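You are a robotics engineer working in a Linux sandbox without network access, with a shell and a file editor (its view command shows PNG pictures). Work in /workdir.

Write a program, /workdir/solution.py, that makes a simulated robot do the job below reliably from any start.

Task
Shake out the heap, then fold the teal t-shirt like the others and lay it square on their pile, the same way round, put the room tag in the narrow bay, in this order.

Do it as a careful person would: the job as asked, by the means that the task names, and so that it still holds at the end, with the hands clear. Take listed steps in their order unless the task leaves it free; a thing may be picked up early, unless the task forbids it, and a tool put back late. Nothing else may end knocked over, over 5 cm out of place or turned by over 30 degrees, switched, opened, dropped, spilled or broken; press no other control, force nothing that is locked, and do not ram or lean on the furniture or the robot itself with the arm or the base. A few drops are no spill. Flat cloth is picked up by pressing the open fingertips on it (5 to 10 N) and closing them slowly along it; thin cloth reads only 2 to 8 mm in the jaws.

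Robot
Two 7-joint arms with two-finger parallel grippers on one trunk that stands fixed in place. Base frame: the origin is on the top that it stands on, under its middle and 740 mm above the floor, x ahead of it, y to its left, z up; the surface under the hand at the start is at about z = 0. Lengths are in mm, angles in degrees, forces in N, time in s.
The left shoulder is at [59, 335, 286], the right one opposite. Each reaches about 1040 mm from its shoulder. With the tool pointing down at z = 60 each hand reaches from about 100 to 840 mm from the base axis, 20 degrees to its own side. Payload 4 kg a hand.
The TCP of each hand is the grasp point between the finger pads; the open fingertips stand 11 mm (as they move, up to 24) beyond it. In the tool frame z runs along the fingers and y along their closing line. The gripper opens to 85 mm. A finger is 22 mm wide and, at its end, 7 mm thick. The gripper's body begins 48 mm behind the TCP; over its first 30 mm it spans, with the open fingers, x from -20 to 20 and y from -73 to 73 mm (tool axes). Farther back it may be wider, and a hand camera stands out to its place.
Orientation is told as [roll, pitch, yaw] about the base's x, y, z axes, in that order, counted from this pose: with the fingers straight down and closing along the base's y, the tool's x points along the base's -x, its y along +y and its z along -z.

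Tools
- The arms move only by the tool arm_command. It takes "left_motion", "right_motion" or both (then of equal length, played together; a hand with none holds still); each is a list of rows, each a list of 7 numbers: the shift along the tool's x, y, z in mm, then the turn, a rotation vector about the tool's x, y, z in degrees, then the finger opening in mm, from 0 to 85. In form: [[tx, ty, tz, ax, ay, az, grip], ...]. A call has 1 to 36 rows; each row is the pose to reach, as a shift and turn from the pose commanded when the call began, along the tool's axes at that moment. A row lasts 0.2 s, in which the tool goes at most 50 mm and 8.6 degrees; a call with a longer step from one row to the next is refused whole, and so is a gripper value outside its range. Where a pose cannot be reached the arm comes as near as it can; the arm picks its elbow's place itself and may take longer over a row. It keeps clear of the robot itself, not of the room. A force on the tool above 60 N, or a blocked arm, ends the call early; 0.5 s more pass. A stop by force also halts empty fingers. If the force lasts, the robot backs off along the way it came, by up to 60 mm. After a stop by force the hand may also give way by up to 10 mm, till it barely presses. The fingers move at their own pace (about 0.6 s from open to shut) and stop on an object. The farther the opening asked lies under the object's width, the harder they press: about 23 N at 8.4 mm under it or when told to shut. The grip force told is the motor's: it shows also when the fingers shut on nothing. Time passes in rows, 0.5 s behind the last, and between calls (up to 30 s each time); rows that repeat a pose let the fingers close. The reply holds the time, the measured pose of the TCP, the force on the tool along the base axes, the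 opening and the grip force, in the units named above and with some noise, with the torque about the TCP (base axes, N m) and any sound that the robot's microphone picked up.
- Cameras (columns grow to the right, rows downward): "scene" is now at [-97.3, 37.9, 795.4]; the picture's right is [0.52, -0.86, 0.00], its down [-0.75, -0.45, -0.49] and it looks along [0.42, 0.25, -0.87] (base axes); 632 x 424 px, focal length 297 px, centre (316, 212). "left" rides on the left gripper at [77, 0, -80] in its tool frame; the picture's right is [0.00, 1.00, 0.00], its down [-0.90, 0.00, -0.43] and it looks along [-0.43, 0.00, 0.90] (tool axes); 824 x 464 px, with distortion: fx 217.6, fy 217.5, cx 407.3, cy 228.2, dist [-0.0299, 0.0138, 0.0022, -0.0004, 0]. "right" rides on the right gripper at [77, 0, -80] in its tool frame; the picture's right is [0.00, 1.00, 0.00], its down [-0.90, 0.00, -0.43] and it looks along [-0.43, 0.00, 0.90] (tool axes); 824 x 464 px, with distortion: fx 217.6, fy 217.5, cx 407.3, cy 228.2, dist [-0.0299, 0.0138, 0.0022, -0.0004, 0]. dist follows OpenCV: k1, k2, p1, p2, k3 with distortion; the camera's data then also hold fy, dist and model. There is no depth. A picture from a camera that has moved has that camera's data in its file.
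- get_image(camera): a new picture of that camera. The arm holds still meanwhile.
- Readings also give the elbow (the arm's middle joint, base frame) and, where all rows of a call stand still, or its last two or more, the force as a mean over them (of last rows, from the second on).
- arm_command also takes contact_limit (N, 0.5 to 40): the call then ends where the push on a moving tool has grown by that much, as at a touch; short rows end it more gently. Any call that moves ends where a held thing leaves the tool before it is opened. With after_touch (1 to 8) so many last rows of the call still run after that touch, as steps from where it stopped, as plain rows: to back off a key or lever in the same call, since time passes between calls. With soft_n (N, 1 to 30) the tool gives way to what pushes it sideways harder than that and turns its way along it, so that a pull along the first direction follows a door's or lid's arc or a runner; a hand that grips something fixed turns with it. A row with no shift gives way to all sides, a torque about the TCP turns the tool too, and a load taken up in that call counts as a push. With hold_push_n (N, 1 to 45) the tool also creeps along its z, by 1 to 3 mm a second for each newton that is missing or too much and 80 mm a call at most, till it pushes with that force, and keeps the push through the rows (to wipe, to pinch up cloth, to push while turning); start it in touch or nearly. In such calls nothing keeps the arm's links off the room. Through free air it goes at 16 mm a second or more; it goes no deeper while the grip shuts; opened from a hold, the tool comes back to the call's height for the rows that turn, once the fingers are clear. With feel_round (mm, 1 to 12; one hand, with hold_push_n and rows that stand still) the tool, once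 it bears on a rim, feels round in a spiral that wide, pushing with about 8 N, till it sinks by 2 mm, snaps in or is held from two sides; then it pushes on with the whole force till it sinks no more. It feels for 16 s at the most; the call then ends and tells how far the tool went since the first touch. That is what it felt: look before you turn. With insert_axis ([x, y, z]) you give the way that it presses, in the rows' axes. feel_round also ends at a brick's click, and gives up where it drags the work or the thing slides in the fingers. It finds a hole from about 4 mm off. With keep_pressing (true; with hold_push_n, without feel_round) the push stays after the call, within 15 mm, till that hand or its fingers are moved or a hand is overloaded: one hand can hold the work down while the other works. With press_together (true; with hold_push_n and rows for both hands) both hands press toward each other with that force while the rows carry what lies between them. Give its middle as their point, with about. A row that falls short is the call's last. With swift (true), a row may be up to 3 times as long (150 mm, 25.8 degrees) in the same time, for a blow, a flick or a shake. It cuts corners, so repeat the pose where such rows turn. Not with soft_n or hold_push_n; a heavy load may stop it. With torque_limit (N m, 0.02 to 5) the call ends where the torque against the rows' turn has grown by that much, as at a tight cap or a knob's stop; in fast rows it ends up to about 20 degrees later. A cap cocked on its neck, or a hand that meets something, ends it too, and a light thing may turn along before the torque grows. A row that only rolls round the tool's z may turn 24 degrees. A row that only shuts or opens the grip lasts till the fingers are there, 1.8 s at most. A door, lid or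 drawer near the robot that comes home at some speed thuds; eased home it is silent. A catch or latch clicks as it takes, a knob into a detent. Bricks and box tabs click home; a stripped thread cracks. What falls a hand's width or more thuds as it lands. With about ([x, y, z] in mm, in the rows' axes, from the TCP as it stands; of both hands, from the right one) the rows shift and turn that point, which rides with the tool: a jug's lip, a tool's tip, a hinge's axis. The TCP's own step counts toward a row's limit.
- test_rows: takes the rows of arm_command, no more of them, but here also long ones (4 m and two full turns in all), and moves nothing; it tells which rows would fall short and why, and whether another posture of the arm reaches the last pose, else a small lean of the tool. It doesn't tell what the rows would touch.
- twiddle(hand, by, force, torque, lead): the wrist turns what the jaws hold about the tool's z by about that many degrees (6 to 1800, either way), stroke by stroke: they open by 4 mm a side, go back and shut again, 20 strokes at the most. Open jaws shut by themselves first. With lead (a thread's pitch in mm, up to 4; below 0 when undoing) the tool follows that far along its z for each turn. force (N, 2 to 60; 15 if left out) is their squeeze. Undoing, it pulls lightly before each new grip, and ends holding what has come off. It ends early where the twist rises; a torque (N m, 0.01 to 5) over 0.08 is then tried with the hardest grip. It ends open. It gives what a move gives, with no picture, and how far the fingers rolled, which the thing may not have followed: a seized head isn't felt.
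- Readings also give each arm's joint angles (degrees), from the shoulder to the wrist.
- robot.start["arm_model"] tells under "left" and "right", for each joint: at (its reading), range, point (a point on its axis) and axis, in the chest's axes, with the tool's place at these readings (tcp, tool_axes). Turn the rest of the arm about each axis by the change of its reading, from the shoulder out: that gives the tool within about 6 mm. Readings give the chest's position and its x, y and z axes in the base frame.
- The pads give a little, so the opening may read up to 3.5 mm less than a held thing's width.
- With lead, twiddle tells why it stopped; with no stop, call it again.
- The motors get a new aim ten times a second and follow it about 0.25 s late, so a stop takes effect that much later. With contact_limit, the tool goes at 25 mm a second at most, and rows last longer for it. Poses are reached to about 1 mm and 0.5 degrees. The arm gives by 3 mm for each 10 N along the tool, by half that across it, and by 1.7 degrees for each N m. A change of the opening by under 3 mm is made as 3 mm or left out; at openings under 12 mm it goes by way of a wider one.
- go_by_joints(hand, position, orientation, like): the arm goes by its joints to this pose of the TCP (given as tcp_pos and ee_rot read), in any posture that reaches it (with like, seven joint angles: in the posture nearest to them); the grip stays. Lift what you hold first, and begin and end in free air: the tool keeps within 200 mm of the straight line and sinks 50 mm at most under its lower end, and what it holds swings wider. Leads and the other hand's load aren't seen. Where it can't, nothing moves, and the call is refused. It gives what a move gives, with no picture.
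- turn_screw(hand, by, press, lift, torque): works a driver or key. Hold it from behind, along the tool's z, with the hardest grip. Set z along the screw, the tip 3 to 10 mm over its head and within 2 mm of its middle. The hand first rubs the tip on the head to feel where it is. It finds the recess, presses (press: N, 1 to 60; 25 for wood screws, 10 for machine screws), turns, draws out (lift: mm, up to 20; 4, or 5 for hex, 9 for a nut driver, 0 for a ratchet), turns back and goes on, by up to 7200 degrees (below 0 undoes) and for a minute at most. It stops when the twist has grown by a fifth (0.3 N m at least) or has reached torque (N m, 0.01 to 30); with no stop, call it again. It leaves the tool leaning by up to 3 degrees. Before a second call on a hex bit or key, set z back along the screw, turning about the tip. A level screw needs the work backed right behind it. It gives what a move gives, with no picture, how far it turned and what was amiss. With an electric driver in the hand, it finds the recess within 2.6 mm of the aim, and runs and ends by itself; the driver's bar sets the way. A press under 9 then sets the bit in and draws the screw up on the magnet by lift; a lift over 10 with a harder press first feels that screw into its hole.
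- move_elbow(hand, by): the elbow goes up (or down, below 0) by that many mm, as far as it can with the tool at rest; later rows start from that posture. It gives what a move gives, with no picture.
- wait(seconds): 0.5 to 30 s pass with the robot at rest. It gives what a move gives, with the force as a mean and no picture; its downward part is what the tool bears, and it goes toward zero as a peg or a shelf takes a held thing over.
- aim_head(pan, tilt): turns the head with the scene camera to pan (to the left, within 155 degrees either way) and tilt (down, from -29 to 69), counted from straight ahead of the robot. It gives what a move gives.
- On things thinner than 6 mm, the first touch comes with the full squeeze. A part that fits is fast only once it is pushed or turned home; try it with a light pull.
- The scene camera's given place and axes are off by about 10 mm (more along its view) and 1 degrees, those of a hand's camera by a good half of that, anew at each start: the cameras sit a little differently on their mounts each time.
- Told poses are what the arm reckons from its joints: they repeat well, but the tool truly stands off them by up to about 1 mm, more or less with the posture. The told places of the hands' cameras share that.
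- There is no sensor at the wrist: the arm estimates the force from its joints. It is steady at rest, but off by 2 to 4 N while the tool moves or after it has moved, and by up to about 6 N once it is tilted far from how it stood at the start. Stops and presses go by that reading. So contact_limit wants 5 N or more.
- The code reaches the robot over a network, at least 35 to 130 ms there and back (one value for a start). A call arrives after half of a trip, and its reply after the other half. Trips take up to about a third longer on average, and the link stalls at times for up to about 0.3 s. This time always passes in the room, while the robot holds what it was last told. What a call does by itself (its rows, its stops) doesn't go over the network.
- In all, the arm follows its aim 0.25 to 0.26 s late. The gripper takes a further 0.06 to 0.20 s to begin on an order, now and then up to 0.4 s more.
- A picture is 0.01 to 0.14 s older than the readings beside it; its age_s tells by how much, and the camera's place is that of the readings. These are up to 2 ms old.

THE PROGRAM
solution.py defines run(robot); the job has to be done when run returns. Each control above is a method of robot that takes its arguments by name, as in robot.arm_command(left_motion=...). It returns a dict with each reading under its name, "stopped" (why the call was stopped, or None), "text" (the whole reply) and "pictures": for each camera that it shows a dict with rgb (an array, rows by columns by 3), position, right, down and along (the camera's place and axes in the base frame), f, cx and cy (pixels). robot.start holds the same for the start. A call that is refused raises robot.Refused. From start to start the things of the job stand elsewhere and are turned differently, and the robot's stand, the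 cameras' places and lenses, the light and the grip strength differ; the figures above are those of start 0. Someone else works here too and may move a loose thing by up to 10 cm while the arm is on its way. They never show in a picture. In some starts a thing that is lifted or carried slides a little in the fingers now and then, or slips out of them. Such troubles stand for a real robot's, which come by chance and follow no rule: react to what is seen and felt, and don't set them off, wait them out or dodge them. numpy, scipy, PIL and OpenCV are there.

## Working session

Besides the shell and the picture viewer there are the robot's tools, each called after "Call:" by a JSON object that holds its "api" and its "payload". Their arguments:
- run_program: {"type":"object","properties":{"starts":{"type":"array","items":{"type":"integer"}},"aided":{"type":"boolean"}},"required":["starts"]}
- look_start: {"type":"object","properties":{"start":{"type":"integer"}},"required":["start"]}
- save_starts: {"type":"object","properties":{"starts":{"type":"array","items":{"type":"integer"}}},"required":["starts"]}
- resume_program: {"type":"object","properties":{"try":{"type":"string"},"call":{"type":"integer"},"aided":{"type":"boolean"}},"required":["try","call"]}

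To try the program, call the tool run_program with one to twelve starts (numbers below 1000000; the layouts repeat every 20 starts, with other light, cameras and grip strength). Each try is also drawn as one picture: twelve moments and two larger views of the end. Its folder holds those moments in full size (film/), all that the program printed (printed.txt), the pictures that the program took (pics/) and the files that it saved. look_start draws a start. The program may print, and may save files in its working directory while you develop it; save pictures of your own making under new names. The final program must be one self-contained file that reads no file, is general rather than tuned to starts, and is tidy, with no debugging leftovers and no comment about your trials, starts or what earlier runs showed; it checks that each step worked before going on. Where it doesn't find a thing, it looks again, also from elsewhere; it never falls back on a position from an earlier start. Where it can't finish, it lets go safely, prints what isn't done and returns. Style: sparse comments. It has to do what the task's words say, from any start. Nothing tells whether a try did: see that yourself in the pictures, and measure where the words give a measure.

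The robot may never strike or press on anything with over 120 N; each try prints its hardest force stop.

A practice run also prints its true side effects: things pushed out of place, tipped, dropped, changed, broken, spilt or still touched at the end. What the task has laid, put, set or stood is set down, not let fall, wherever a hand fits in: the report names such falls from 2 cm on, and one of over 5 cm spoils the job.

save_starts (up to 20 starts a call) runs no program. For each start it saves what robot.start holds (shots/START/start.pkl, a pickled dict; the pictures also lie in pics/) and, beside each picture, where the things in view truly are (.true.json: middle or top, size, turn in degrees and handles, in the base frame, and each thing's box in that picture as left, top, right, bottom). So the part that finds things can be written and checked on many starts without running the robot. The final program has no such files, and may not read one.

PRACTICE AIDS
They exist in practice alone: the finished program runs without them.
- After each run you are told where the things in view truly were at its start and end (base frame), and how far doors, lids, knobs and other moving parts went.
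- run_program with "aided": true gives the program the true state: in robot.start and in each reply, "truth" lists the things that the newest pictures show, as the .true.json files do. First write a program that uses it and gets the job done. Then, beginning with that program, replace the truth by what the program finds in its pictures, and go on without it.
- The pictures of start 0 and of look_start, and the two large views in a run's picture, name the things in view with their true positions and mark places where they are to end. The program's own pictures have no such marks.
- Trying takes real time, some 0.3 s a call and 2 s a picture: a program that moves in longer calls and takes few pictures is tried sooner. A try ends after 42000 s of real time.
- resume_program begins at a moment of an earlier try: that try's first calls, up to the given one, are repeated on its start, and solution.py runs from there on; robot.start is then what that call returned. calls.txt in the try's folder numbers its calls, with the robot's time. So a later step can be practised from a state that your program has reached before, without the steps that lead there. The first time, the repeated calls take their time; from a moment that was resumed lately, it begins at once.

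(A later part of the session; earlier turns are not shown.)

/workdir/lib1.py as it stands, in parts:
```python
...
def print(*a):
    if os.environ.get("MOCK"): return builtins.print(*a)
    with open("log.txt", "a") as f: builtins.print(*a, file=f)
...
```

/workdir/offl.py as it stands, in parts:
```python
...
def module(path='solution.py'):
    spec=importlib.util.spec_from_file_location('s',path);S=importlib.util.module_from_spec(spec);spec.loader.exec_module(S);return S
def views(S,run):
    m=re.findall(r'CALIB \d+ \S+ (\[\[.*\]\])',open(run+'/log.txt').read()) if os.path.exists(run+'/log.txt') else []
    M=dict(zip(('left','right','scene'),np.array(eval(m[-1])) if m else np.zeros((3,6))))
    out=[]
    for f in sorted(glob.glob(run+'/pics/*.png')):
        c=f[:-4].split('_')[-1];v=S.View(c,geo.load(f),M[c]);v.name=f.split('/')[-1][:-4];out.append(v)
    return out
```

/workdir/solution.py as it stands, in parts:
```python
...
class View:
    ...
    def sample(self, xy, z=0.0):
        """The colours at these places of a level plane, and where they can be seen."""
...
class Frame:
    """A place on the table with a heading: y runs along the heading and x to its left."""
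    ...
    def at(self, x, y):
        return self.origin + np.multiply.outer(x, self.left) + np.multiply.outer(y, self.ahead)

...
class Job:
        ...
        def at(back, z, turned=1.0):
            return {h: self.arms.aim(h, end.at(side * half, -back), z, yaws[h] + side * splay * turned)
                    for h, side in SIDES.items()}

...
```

View /workdir/view/a.png

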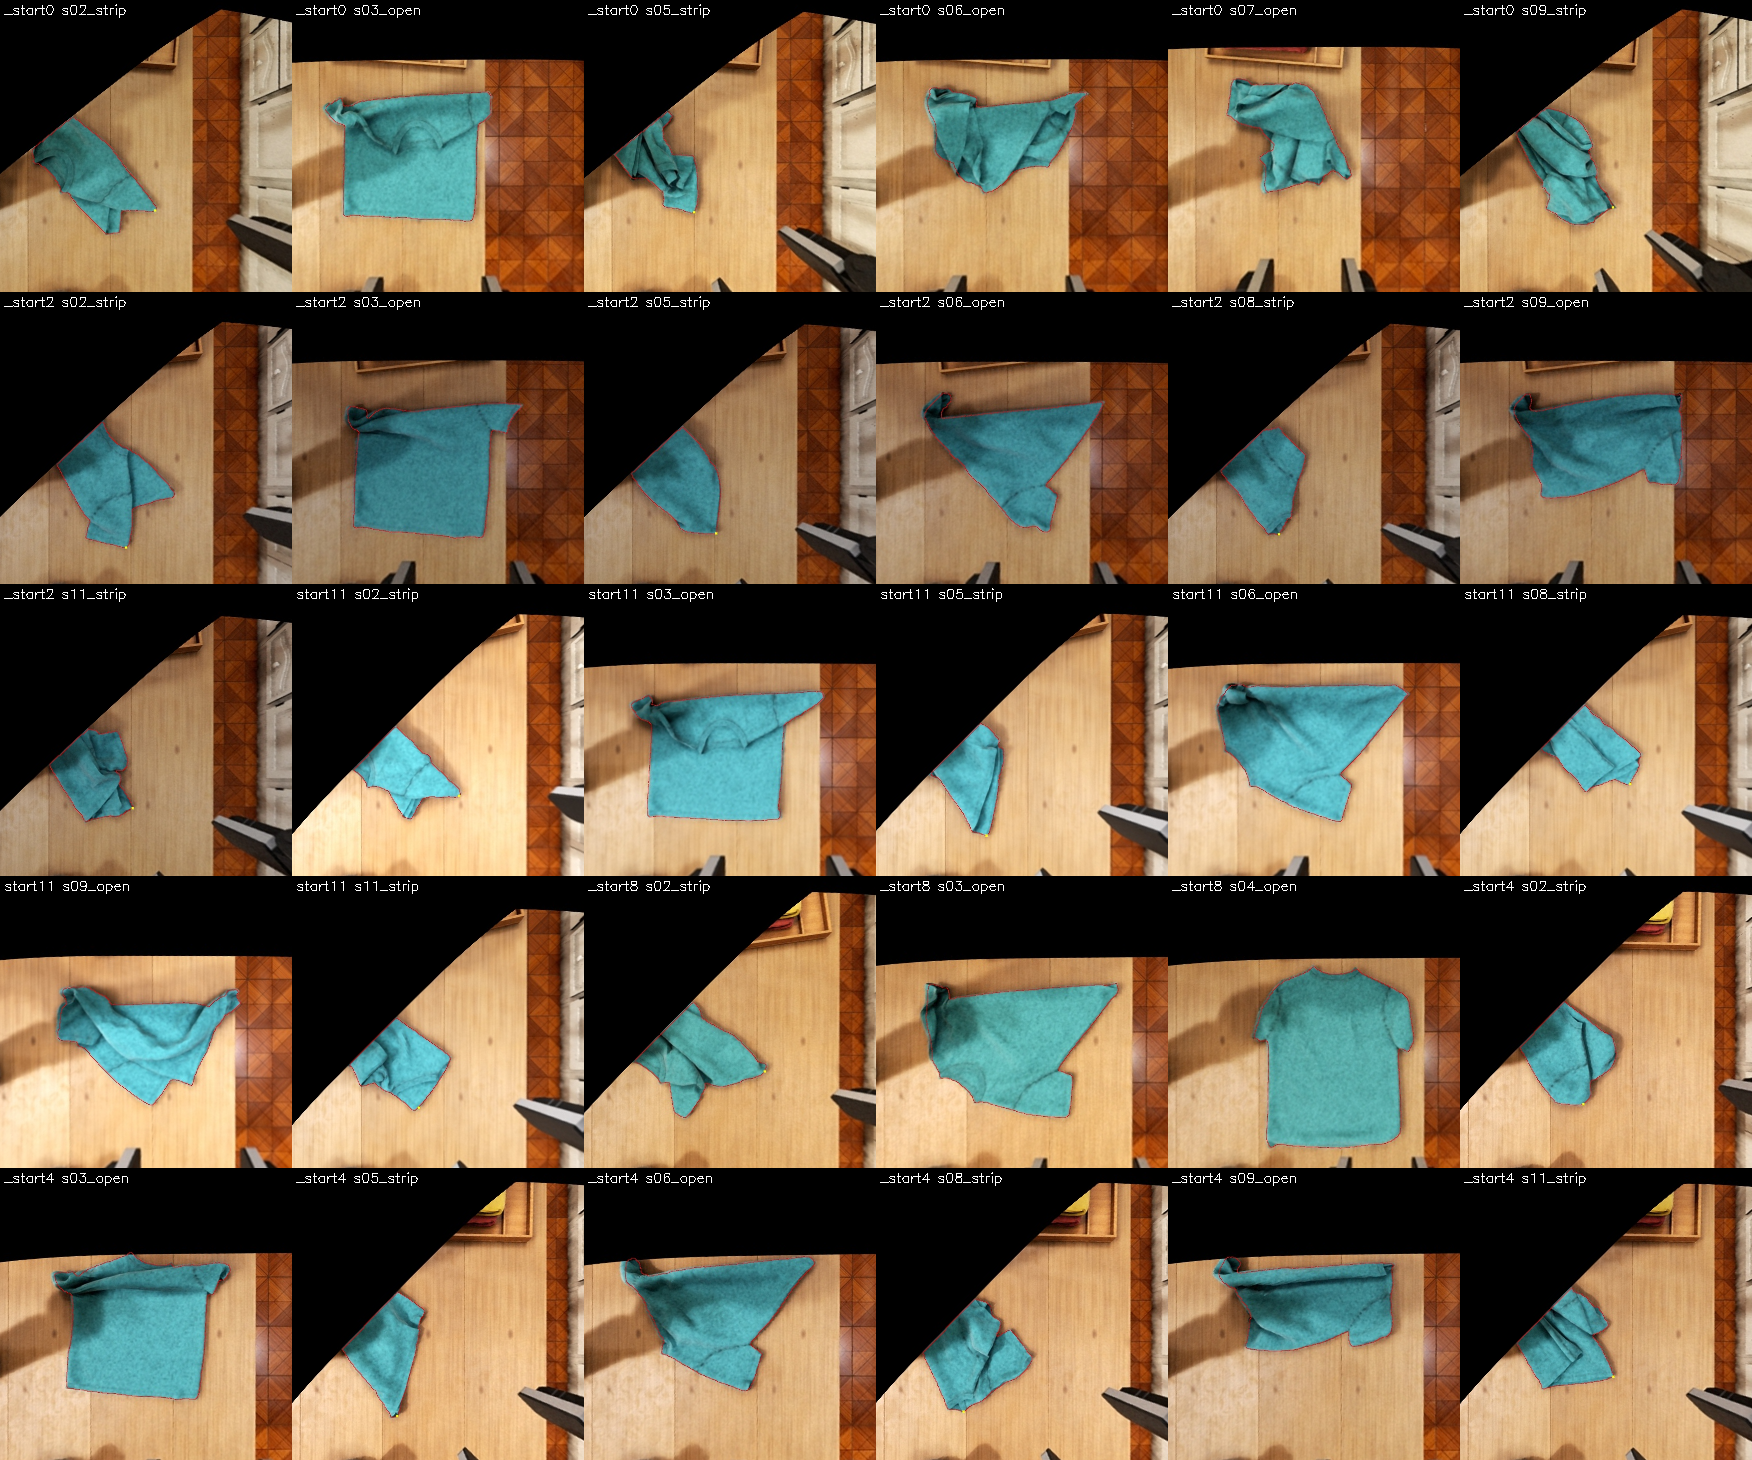

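View /workdir/runs/009_start13/film.png

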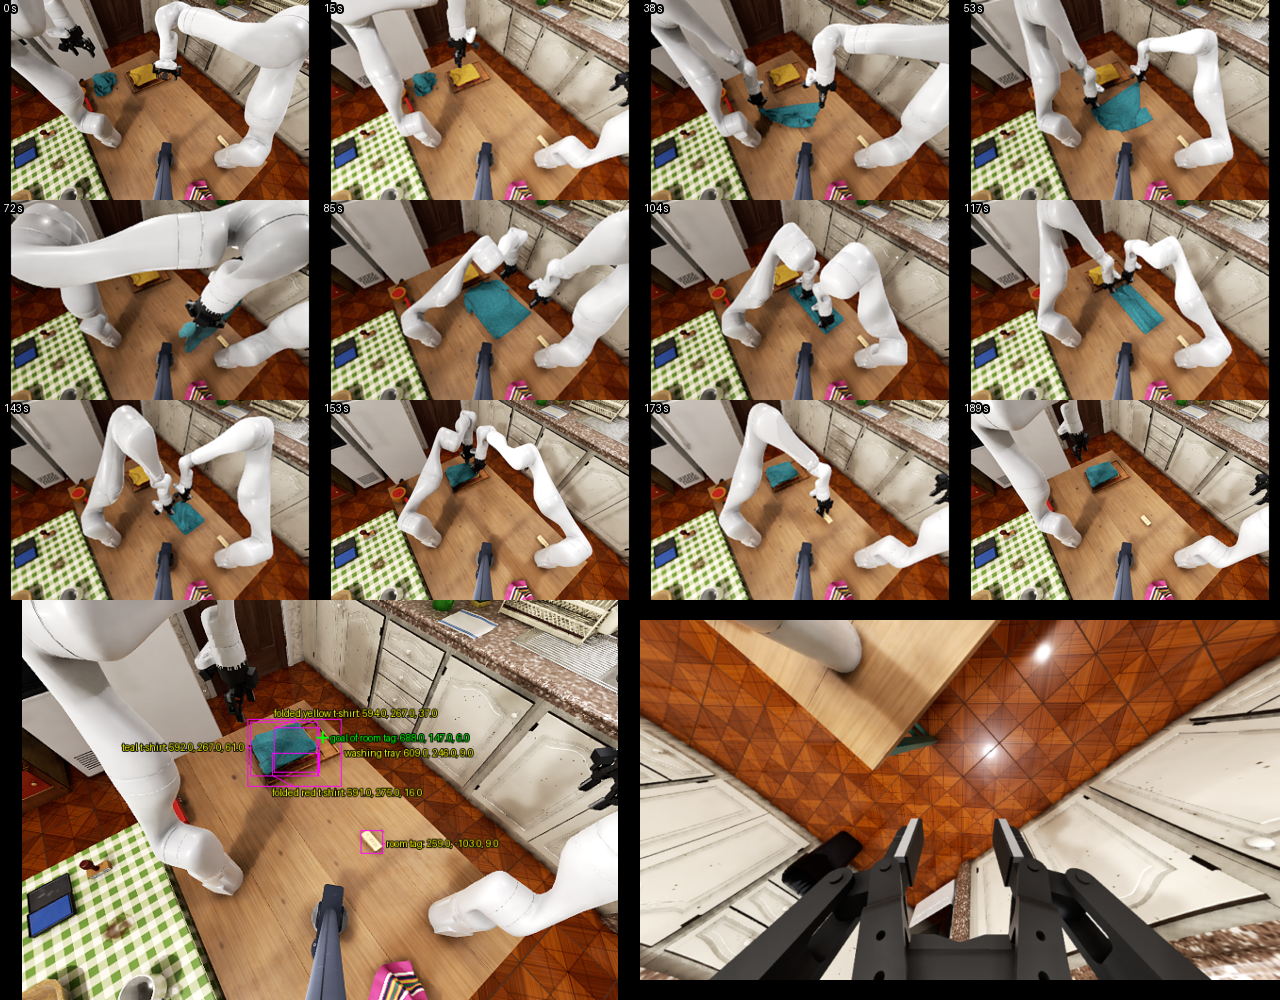

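```bash
cd /workdir && ls runs/009_start13 runs/009_start13/pics runs/009_start13/film | head -120 | tr '\n' ' '; sed -n '/PACKAGE/,/FINAL/p' runs/009_start13/log.txt | cut -c1-300; echo; sed -n '/PACKAGE/,/SETBACK/p' runs/009_start8/log.txt | cut -c1-300
```

```text
runs/009_start13: calls.txt film film.png log.txt pics printed.txt s01_heap.jpg s02_strip.jpg s03_open.jpg s04_open.jpg s05_side.jpg s06_side.jpg s07_half.jpg s08_final.jpg solution.py  runs/009_start13/film: 00_0s.png 01_15s.png 02_38s.png 03_53s.png 04_72s.png 05_85s.png 06_104s.png 07_117s.png 08_143s.png 09_153s.png 10_173s.png 11_189s.png  runs/009_start13/pics: 000_left.json 000_left.png 000_right.json 000_right.png 000_scene.json 000_scene.png 002_left.json 002_left.png 003_right.json 003_right.png 005_left.json 005_left.png 006_right.json 006_right.png 009_left.json 009_left.png 010_right.json 010_right.png 015_left.json 015_left.png 025_right.json 025_right.png 037_left.json 037_left.png 038_right.json 038_right.png 050_left.json 050_left.png 051_right.json 051_right.png 060_left.json 060_left.png 061_right.json 061_right.png 070_left.json 070_left.png 071_right.json 071_right.png 082_left.json 082_left.png 083_right.json 083_right.png 086_left.json 086_left.png 095_left.json 095_left.png 096_right.json 096_right.png 097_scene.json 097_scene.png 099_scene.json 099_scene.png 105_left.json 105_left.png 107_scene.json 107_scene.png 109_left.json 109_left.png 111_left.json 111_left.png 122_left.json 122_left.png 124_left.json 124_left.png [1960] PACKAGE [296. -90.] 48.5 219 179 x -91.0 93.0
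[1970] MOVE 6 {'swift': True} t=129.0 miss 3 l [592, 251, 263, -188, 0, 0] w 36.3 F [-0.8, -1.6, -1.6] q[-14,40,-47,64,28,87,-19] 
[1974] ELBOW left 28 130.8 [-0.7, 33.9, -17.9, 65.0, 10.4, 82.6, -7.3]
[1976] TRUTH left [[248, -181, 12], [210, -133, 16], [259, -24, 16], [392, -78, 30], [242, -123, 6]] 0.26 54.0 [[294.0, -226.0, 12.0], [430.0, -61.0, 30.0], [296.0, 38.0, 20.0], [166.0, -108.0, 3.0]]
[1976] BAY [687. 147.] 129.02250292772362 0.108
[1976] PILE [593. 264.] 130.0 219 183
[1986] MOVE 8 {'swift': True} t=134.6 miss 2 l [304, 31, 97, -41, -2, -11] w 43.6 F [0.8, -1.0, 1.4] q[94,49,85,122,-66,72,-116] r [418, -64, 98, -41, -9, -6] w 42.2 F [0.7, 1.1, -0.5] q[4,54,-62,88,43,76,66] 
[1993] ELBOW left 120 137.4 [60.5, 23.2, 24.0, 121.4, -33.6, 36.8, -150.0]
[1998] ELBOW right 81 139.8 [26.3, 39.3, -15.7, 89.3, 9.5, 63.6, 94.2]
[2012] MOVE 3  t=141.0 miss 1 l [304, 30, 12, -42, -3, -11] w 43.6 F [-2.5, -1.3, 0.0] q[51,35,12,125,-49,23,-134] r [419, -62, 12, -41, -9, -5] w 42.2 F [0.1, 1.2, 1.9] q[28,47,-13,93,10,52,94] 
[2087] MOVE 8 {'hold_push_n': 7} t=143.2 miss 6 l [289, 11, 6, -41, -2, -11] w 7.9 F [0.4, 0.4, 6.0] q[55,36,12,125,-50,21,-137] r [404, -79, 9, -42, -9, -5] w 7.6 F [0.5, 2.7, 5.2] q[27,45,-13,98,11,48,93] 
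[2336] MOVE 25  t=149.1 miss 5 l [562, 418, 269, -140, -11, 2] w 6.3 F [-1.7, -1.6, -1.4] q[1,38,20,57,-7,97,-25] r [449, 316, 272, -140, 2, 20] w 6.9 F [0.0, 0.5, 1.0] q[54,54,0,26,-10,82,-15] 
[2341] TRUTH left [[482, 340, 51], [536, 399, 70], [554, 420, 177], [448, 335, 246], [482, 373, 113]] 0.1 293.0 [[577.0, 427.0, 173.0], [526.0, 455.0, 122.0], [412.0, 370.0, 161.0], [454.0, 302.0, 63.0]]
[2347] TRUTH right [[481, 340, 51], [537, 397, 71], [555, 418, 178], [448, 335, 246], [482, 372, 113]] 0.1 294.0 [[577.0, 426.0, 173.0], [527.0, 454.0, 122.0], [412.0, 370.0, 162.0], [454.0, 302.0, 64.0]]
[2352] TRUTH scene [[479, 343, 52], [539, 395, 70], [555, 418, 178], [448, 335, 247], [482, 372, 114]] 0.09 294.0 [[577.0, 426.0, 173.0], [525.0, 455.0, 123.0], [412.0, 372.0, 163.0], [440.0, 305.0, 278.0]]
[2492] MOVE 13  t=152.6 miss 1 l [696, 256, 60, -140, -11, 4] w 6.9 F [-0.1, 0.1, 0.6] q[12,69,17,30,-12,92,-43] r [588, 156, 61, -141, -4, 10] w 6.9 F [0.9, 1.4, -0.1] q[38,68,-1,33,-10,76,3] 
[2496] TRUTH scene [[477, 341, 48], [554, 386, 60], [627, 330, 58], [570, 192, 61], [529, 324, 57]] 0.28 90.0 [[705.0, 265.0, 53.0], [600.0, 416.0, 44.0], [442.0, 308.0, 41.0], [580.0, 147.0, 68.0]]
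[2526] MOVE 5  t=154.3 miss 1 l [708, 240, 124, -140, -7, 2] w 40.3 F [-0.9, -0.4, -3.0] q[11,65,16,26,-13,97,-44] r [600, 141, 124, -141, -3, 11] w 39.9 F [0.5, 0.3, 0.2] q[36,64,-1,30,-9,82,4] 
[2528] MOVE 2  t=155.3 miss 1 l [709, 241, 201, -140, -3, 0] w 40.3 F [-1.4, -0.6, 0.1] q[11,59,15,25,-13,100,-44] r [601, 141, 200, -141, -1, 13] w 39.9 F [-1.1, 0.6, 1.3] q[36,60,-2,25,-9,88,3] 
[2536] MOVE 10 {'swift': True} t=159.6 miss 2 r [330, -558, 289, -90, -6, 5] w 39.9 F [-0.3, -0.5, 1.5] q[-35,13,7,91,-2,84,132] 
[2539] MOVE 4 {'swift': True} t=161.4 miss 1 l [593, 264, 261, -187, 0, 0] w 40.3 F [-1.7, -1.0, -0.2] q[0,33,-13,66,8,81,-5] 
[2541] TRUTH left [[476, 341, 47], [553, 386, 59], [626, 331, 58], [570, 192, 63], [528, 325, 55]] 0.29 90.0 [[708.0, 242.0, 64.0], [599.0, 415.0, 42.0], [442.0, 308.0, 41.0], [586.0, 141.0, 63.0]]
[2542] FINAL x -101.0 99.0 y -94.0 129.0 box [-1. 16.] -1.4 223 194

[2011] PACKAGE [478. 110.] 48.8 227 185 x -93.0 94.0
[2017] MOVE 4 {'swift': True} t=127.7 miss 1 l [658, 319, 259, -181, 0, 0] w 36.8 F [-1.3, -1.4, 1.0] q[0,43,-2,48,1,90,0] 
[2019] TRUTH left [[575, 107, 10], [508, 211, 8], [413, 140, 19], [509, 69, 16], [542, 184, 2]] 0.27 46.0 [[477.0, -29.0, 20.0], [602.0, 118.0, 9.0], [471.0, 240.0, 9.0], [343.0, 96.0, 12.0]]
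[2019] BAY [779. 225.] 143.29917347198307 0.114
[2019] PILE [660. 316.] 144.8 219 182
[2028] MOVE 8 {'swift': True} t=131.2 miss 2 l [484, 229, 92, -41, 4, -3] w 43.7 F [0.2, -1.9, 0.1] q[59,54,82,111,-63,71,-92] r [592, 128, 91, -41, -3, 2] w 45.3 F [-0.8, 1.6, -0.9] q[32,74,-53,21,47,93,90] 
[2035] ELBOW left 128 133.9 [28.8, 29.1, 24.3, 110.5, -22.5, 40.2, -129.4]
[2042] ELBOW right 28 136.1 [32.3, 74.0, -51.5, 21.3, 45.6, 92.7, 90.2]
[2060] MOVE 3  t=137.2 miss 2 l [483, 228, 9, -41, 4, -3] w 43.7 F [-0.4, -0.2, 1.3] q[24,39,18,114,-30,27,-122] r [594, 130, 9, -41, -2, 2] w 45.3 F [-1.0, -0.8, 1.9] q[30,78,-50,30,46,82,87] 
[2160] MOVE 8 {'hold_push_n': 7} t=139.9 miss 4 l [471, 212, 7, -41, 4, -4] w 2.8 F [1.0, 1.7, 7.3] q[26,38,17,116,-32,25,-123] r [580, 115, 9, -41, -2, 3] w 0.0 F [2.2, 3.3, 5.6] q[26,74,-50,41,46,77,83] 
[2238] MOVE 5  t=141.6 miss 6 l [481, 224, 66, -41, 4, -3] w 35.6 F [0.1, -0.8, 0.4] q[29,32,24,112,-26,36,-127] r [590, 127, 66, -41, -2, 2] w 36.1 F [-2.0, 0.1, -0.3] q[30,74,-49,28,43,87,88] 
[2238] SETBACK the fingers caught no cloth
```

```bash
cd /workdir && python - <<'E'
import cv2,numpy as np
r='runs/009_start13/pics/'
def c(f,box,s): 
    im=cv2.imread(f)[box[1]:box[3],box[0]:box[2]];return cv2.resize(im,(660,int(660*im.shape[0]/im.shape[1])),interpolation=cv2.INTER_CUBIC)
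a=[c(r+'070_left.png',(230,0,630,300),1),c(r+'082_left.png',(280,0,680,300),1),c(r+'086_left.png',(260,0,560,225),1)]
b=[c(r+'097_scene.png',(200,60,400,210),1),c(r+'099_scene.png',(200,60,400,210),1),c(r+'105_left.png',(260,0,560,225),1)]
cv2.imwrite('view/a.png',np.vstack([np.hstack(a),np.hstack(b)]))
E
```

```text
(no output)
```

View /workdir/view/a.png

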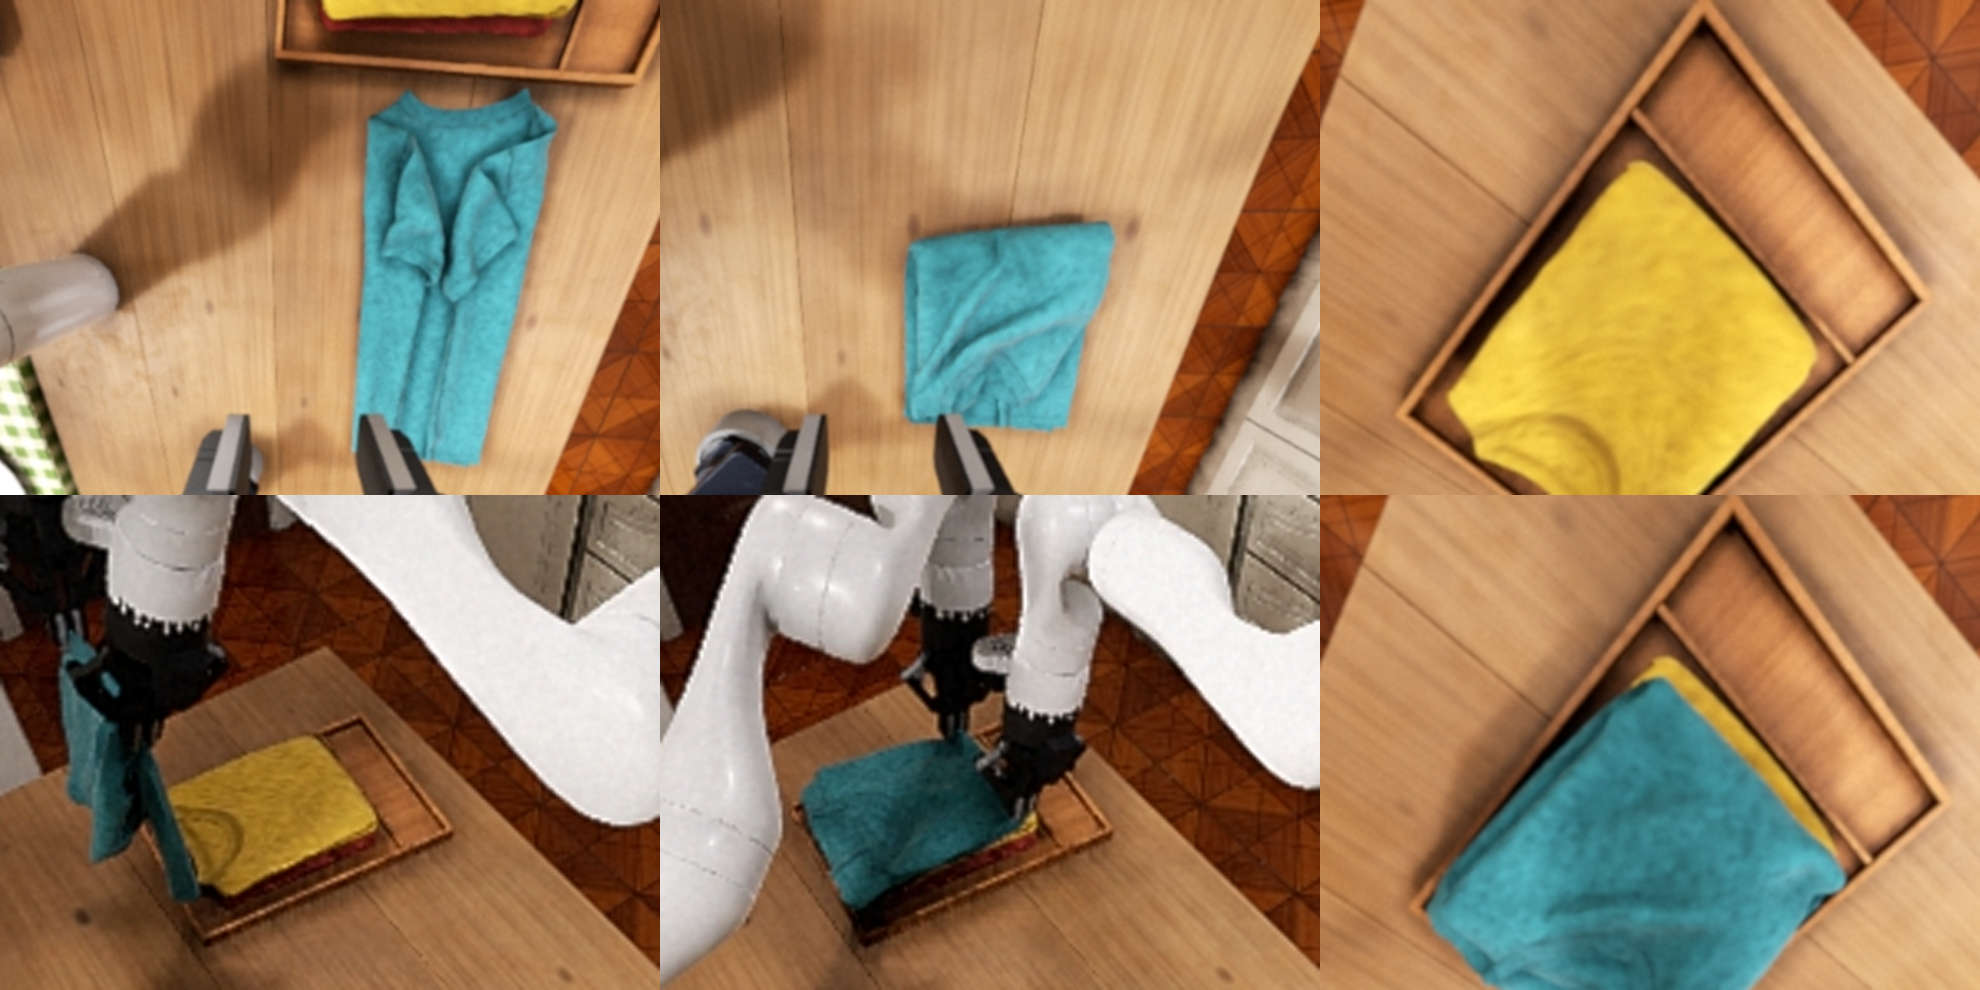

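```bash
cd /workdir && for n in 13 8; do grep -E 'TRUTH left|OPEN|STRIP|PACKAGE' runs/009_start$n/log.txt | cut -c1-140 | tail -13; done; python - <<'E'
import cv2,numpy as np,offl
S=offl.module('solution.py')
ims=[]
for n,names,c in ((13,('051_right','061_right','071_right','083_right'),(374,-10)),(8,None,(404,36))):
    V=offl.views(S,f'runs/009_start{n}')
    R=[v for v in V if v.camera=='right']
    print([v.name for v in R])
    sel=[v for v in R if v.name in names] if names else R[-4:]
    F=S.Frame(c,46);X,Y=np.meshgrid(np.arange(230,-230,-.95),np.arange(250,-250,-.95))
    ims.append(np.hstack([v.sample(F.at(X,Y),6)[0][:,:,::-1] for v in sel]))
cv2.imwrite('view/a.png',np.vstack(ims))
E
```

```text
[1165] OPEN sides [ 158. -158.] angle 46.4 41 y -423.0 19.0 hem -419.0 x -191.0 192.0 area 135577
[1372] TRUTH left [[250, -182, 11], [127, -58, 2], [334, 151, 11], [475, 27, 19], [516, 142, 2]] 0.7 35.0 [[297.0, -226.0, 13.0], [563.0, 77
[1612] TRUTH left [[248, -181, 12], [208, -136, 18], [391, 91, 10], [485, 20, 20], [516, 141, 2]] 0.51 38.0 [[294.0, -225.0, 12.0], [565.0, 
[1614] STRIP [374. -10.] 46.7 444 177
[1958] TRUTH left [[248, -181, 12], [210, -133, 16], [259, -24, 16], [392, -78, 30], [242, -123, 6]] 0.26 54.0 [[294.0, -226.0, 12.0], [430.
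[1960] PACKAGE [296. -90.] 48.5 219 179 x -91.0 93.0
[1976] TRUTH left [[248, -181, 12], [210, -133, 16], [259, -24, 16], [392, -78, 30], [242, -123, 6]] 0.26 54.0 [[294.0, -226.0, 12.0], [430.
[2341] TRUTH left [[482, 340, 51], [536, 399, 70], [554, 420, 177], [448, 335, 246], [482, 373, 113]] 0.1 293.0 [[577.0, 427.0, 173.0], [526
[2541] TRUTH left [[476, 341, 47], [553, 386, 59], [626, 331, 58], [570, 192, 63], [528, 325, 55]] 0.29 90.0 [[708.0, 242.0, 64.0], [599.0, 
[2553] TRUTH left [[476, 341, 47], [553, 386, 59], [626, 331, 58], [570, 192, 63], [528, 325, 55]] 0.29 90.0 [[708.0, 242.0, 64.0], [599.0, 
[2556] TRUTH left [[476, 341, 47], [553, 386, 59], [626, 331, 58], [570, 192, 63], [528, 325, 55]] 0.29 90.0 [[708.0, 242.0, 64.0], [599.0, 
[2589] TRUTH left [[476, 341, 47], [553, 386, 59], [626, 331, 58], [570, 192, 63], [528, 325, 55]] 0.29 90.0 [[708.0, 242.0, 64.0], [599.0, 
[2592] TRUTH left [[476, 341, 47], [553, 386, 59], [626, 331, 58], [570, 192, 63], [528, 325, 55]] 0.29 90.0 [[708.0, 242.0, 64.0], [599.0, 
[13] TRUTH left [[509, 564, 1], [552, 623, 1], [665, 596, 1], [465, 637, 1], [632, 673, 5]] 0.21 111.0 [[678.0, 582.0, 8.0], [658.0, 670.0, 
[21] TRUTH left [[509, 564, 1], [552, 623, 1], [665, 596, 1], [465, 637, 1], [632, 673, 5]] 0.21 111.0 [[678.0, 582.0, 8.0], [658.0, 670.0, 
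[53] TRUTH left [[509, 564, 1], [552, 623, 1], [665, 596, 1], [465, 637, 1], [632, 673, 5]] 0.21 111.0 [[678.0, 582.0, 8.0], [658.0, 670.0, 
[834] TRUTH left [[652, 38, 7], [368, 54, 2], [340, 317, 19], [340, -99, 6], [217, 131, 2]] 0.67 35.0 [[348.0, -105.0, 3.0], [653.0, 42.0, 1
[1181] TRUTH left [[377, -169, 2], [150, -4, 5], [365, 189, 1], [569, -5, 1], [547, 182, 2]] 0.88 25.0 [[626.0, 17.0, 11.0], [423.0, 256.0, 
[1184] OPEN sides [ 158. -158.] angle 44.6 43 y -418.0 17.0 hem -413.0 x -191.0 191.0 area 133148
[1411] TRUTH left [[309, -126, 32], [152, -6, 5], [365, 189, 1], [499, 68, 21], [547, 181, 2]] 0.7 34.0 [[321.0, -158.0, 16.0], [601.0, 113.
[1632] TRUTH left [[309, -127, 32], [223, -81, 22], [413, 137, 23], [503, 66, 20], [546, 182, 2]] 0.51 35.0 [[312.0, -160.0, 10.0], [601.0, 
[1634] STRIP [404.  36.] 45.4 440 179
[2009] TRUTH left [[575, 107, 10], [508, 211, 8], [413, 140, 19], [509, 69, 16], [542, 184, 2]] 0.27 46.0 [[477.0, -29.0, 20.0], [602.0, 118
[2011] PACKAGE [478. 110.] 48.8 227 185 x -93.0 94.0
[2019] TRUTH left [[575, 107, 10], [508, 211, 8], [413, 140, 19], [509, 69, 16], [542, 184, 2]] 0.27 46.0 [[477.0, -29.0, 20.0], [602.0, 118
[2289] TRUTH left [[571, 103, 10], [503, 207, 8], [412, 142, 18], [505, 68, 16], [540, 182, 2]] 0.26 41.0 [[471.0, -29.0, 20.0], [598.0, 114
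['000_right', '003_right', '006_right', '010_right', '025_right', '038_right', '051_right', '061_right', '071_right', '083_right', '096_right']
['000_right', '003_right', '006_right', '010_right', '024_right', '036_right', '051_right', '061_right', '071_right', '084_right']
```

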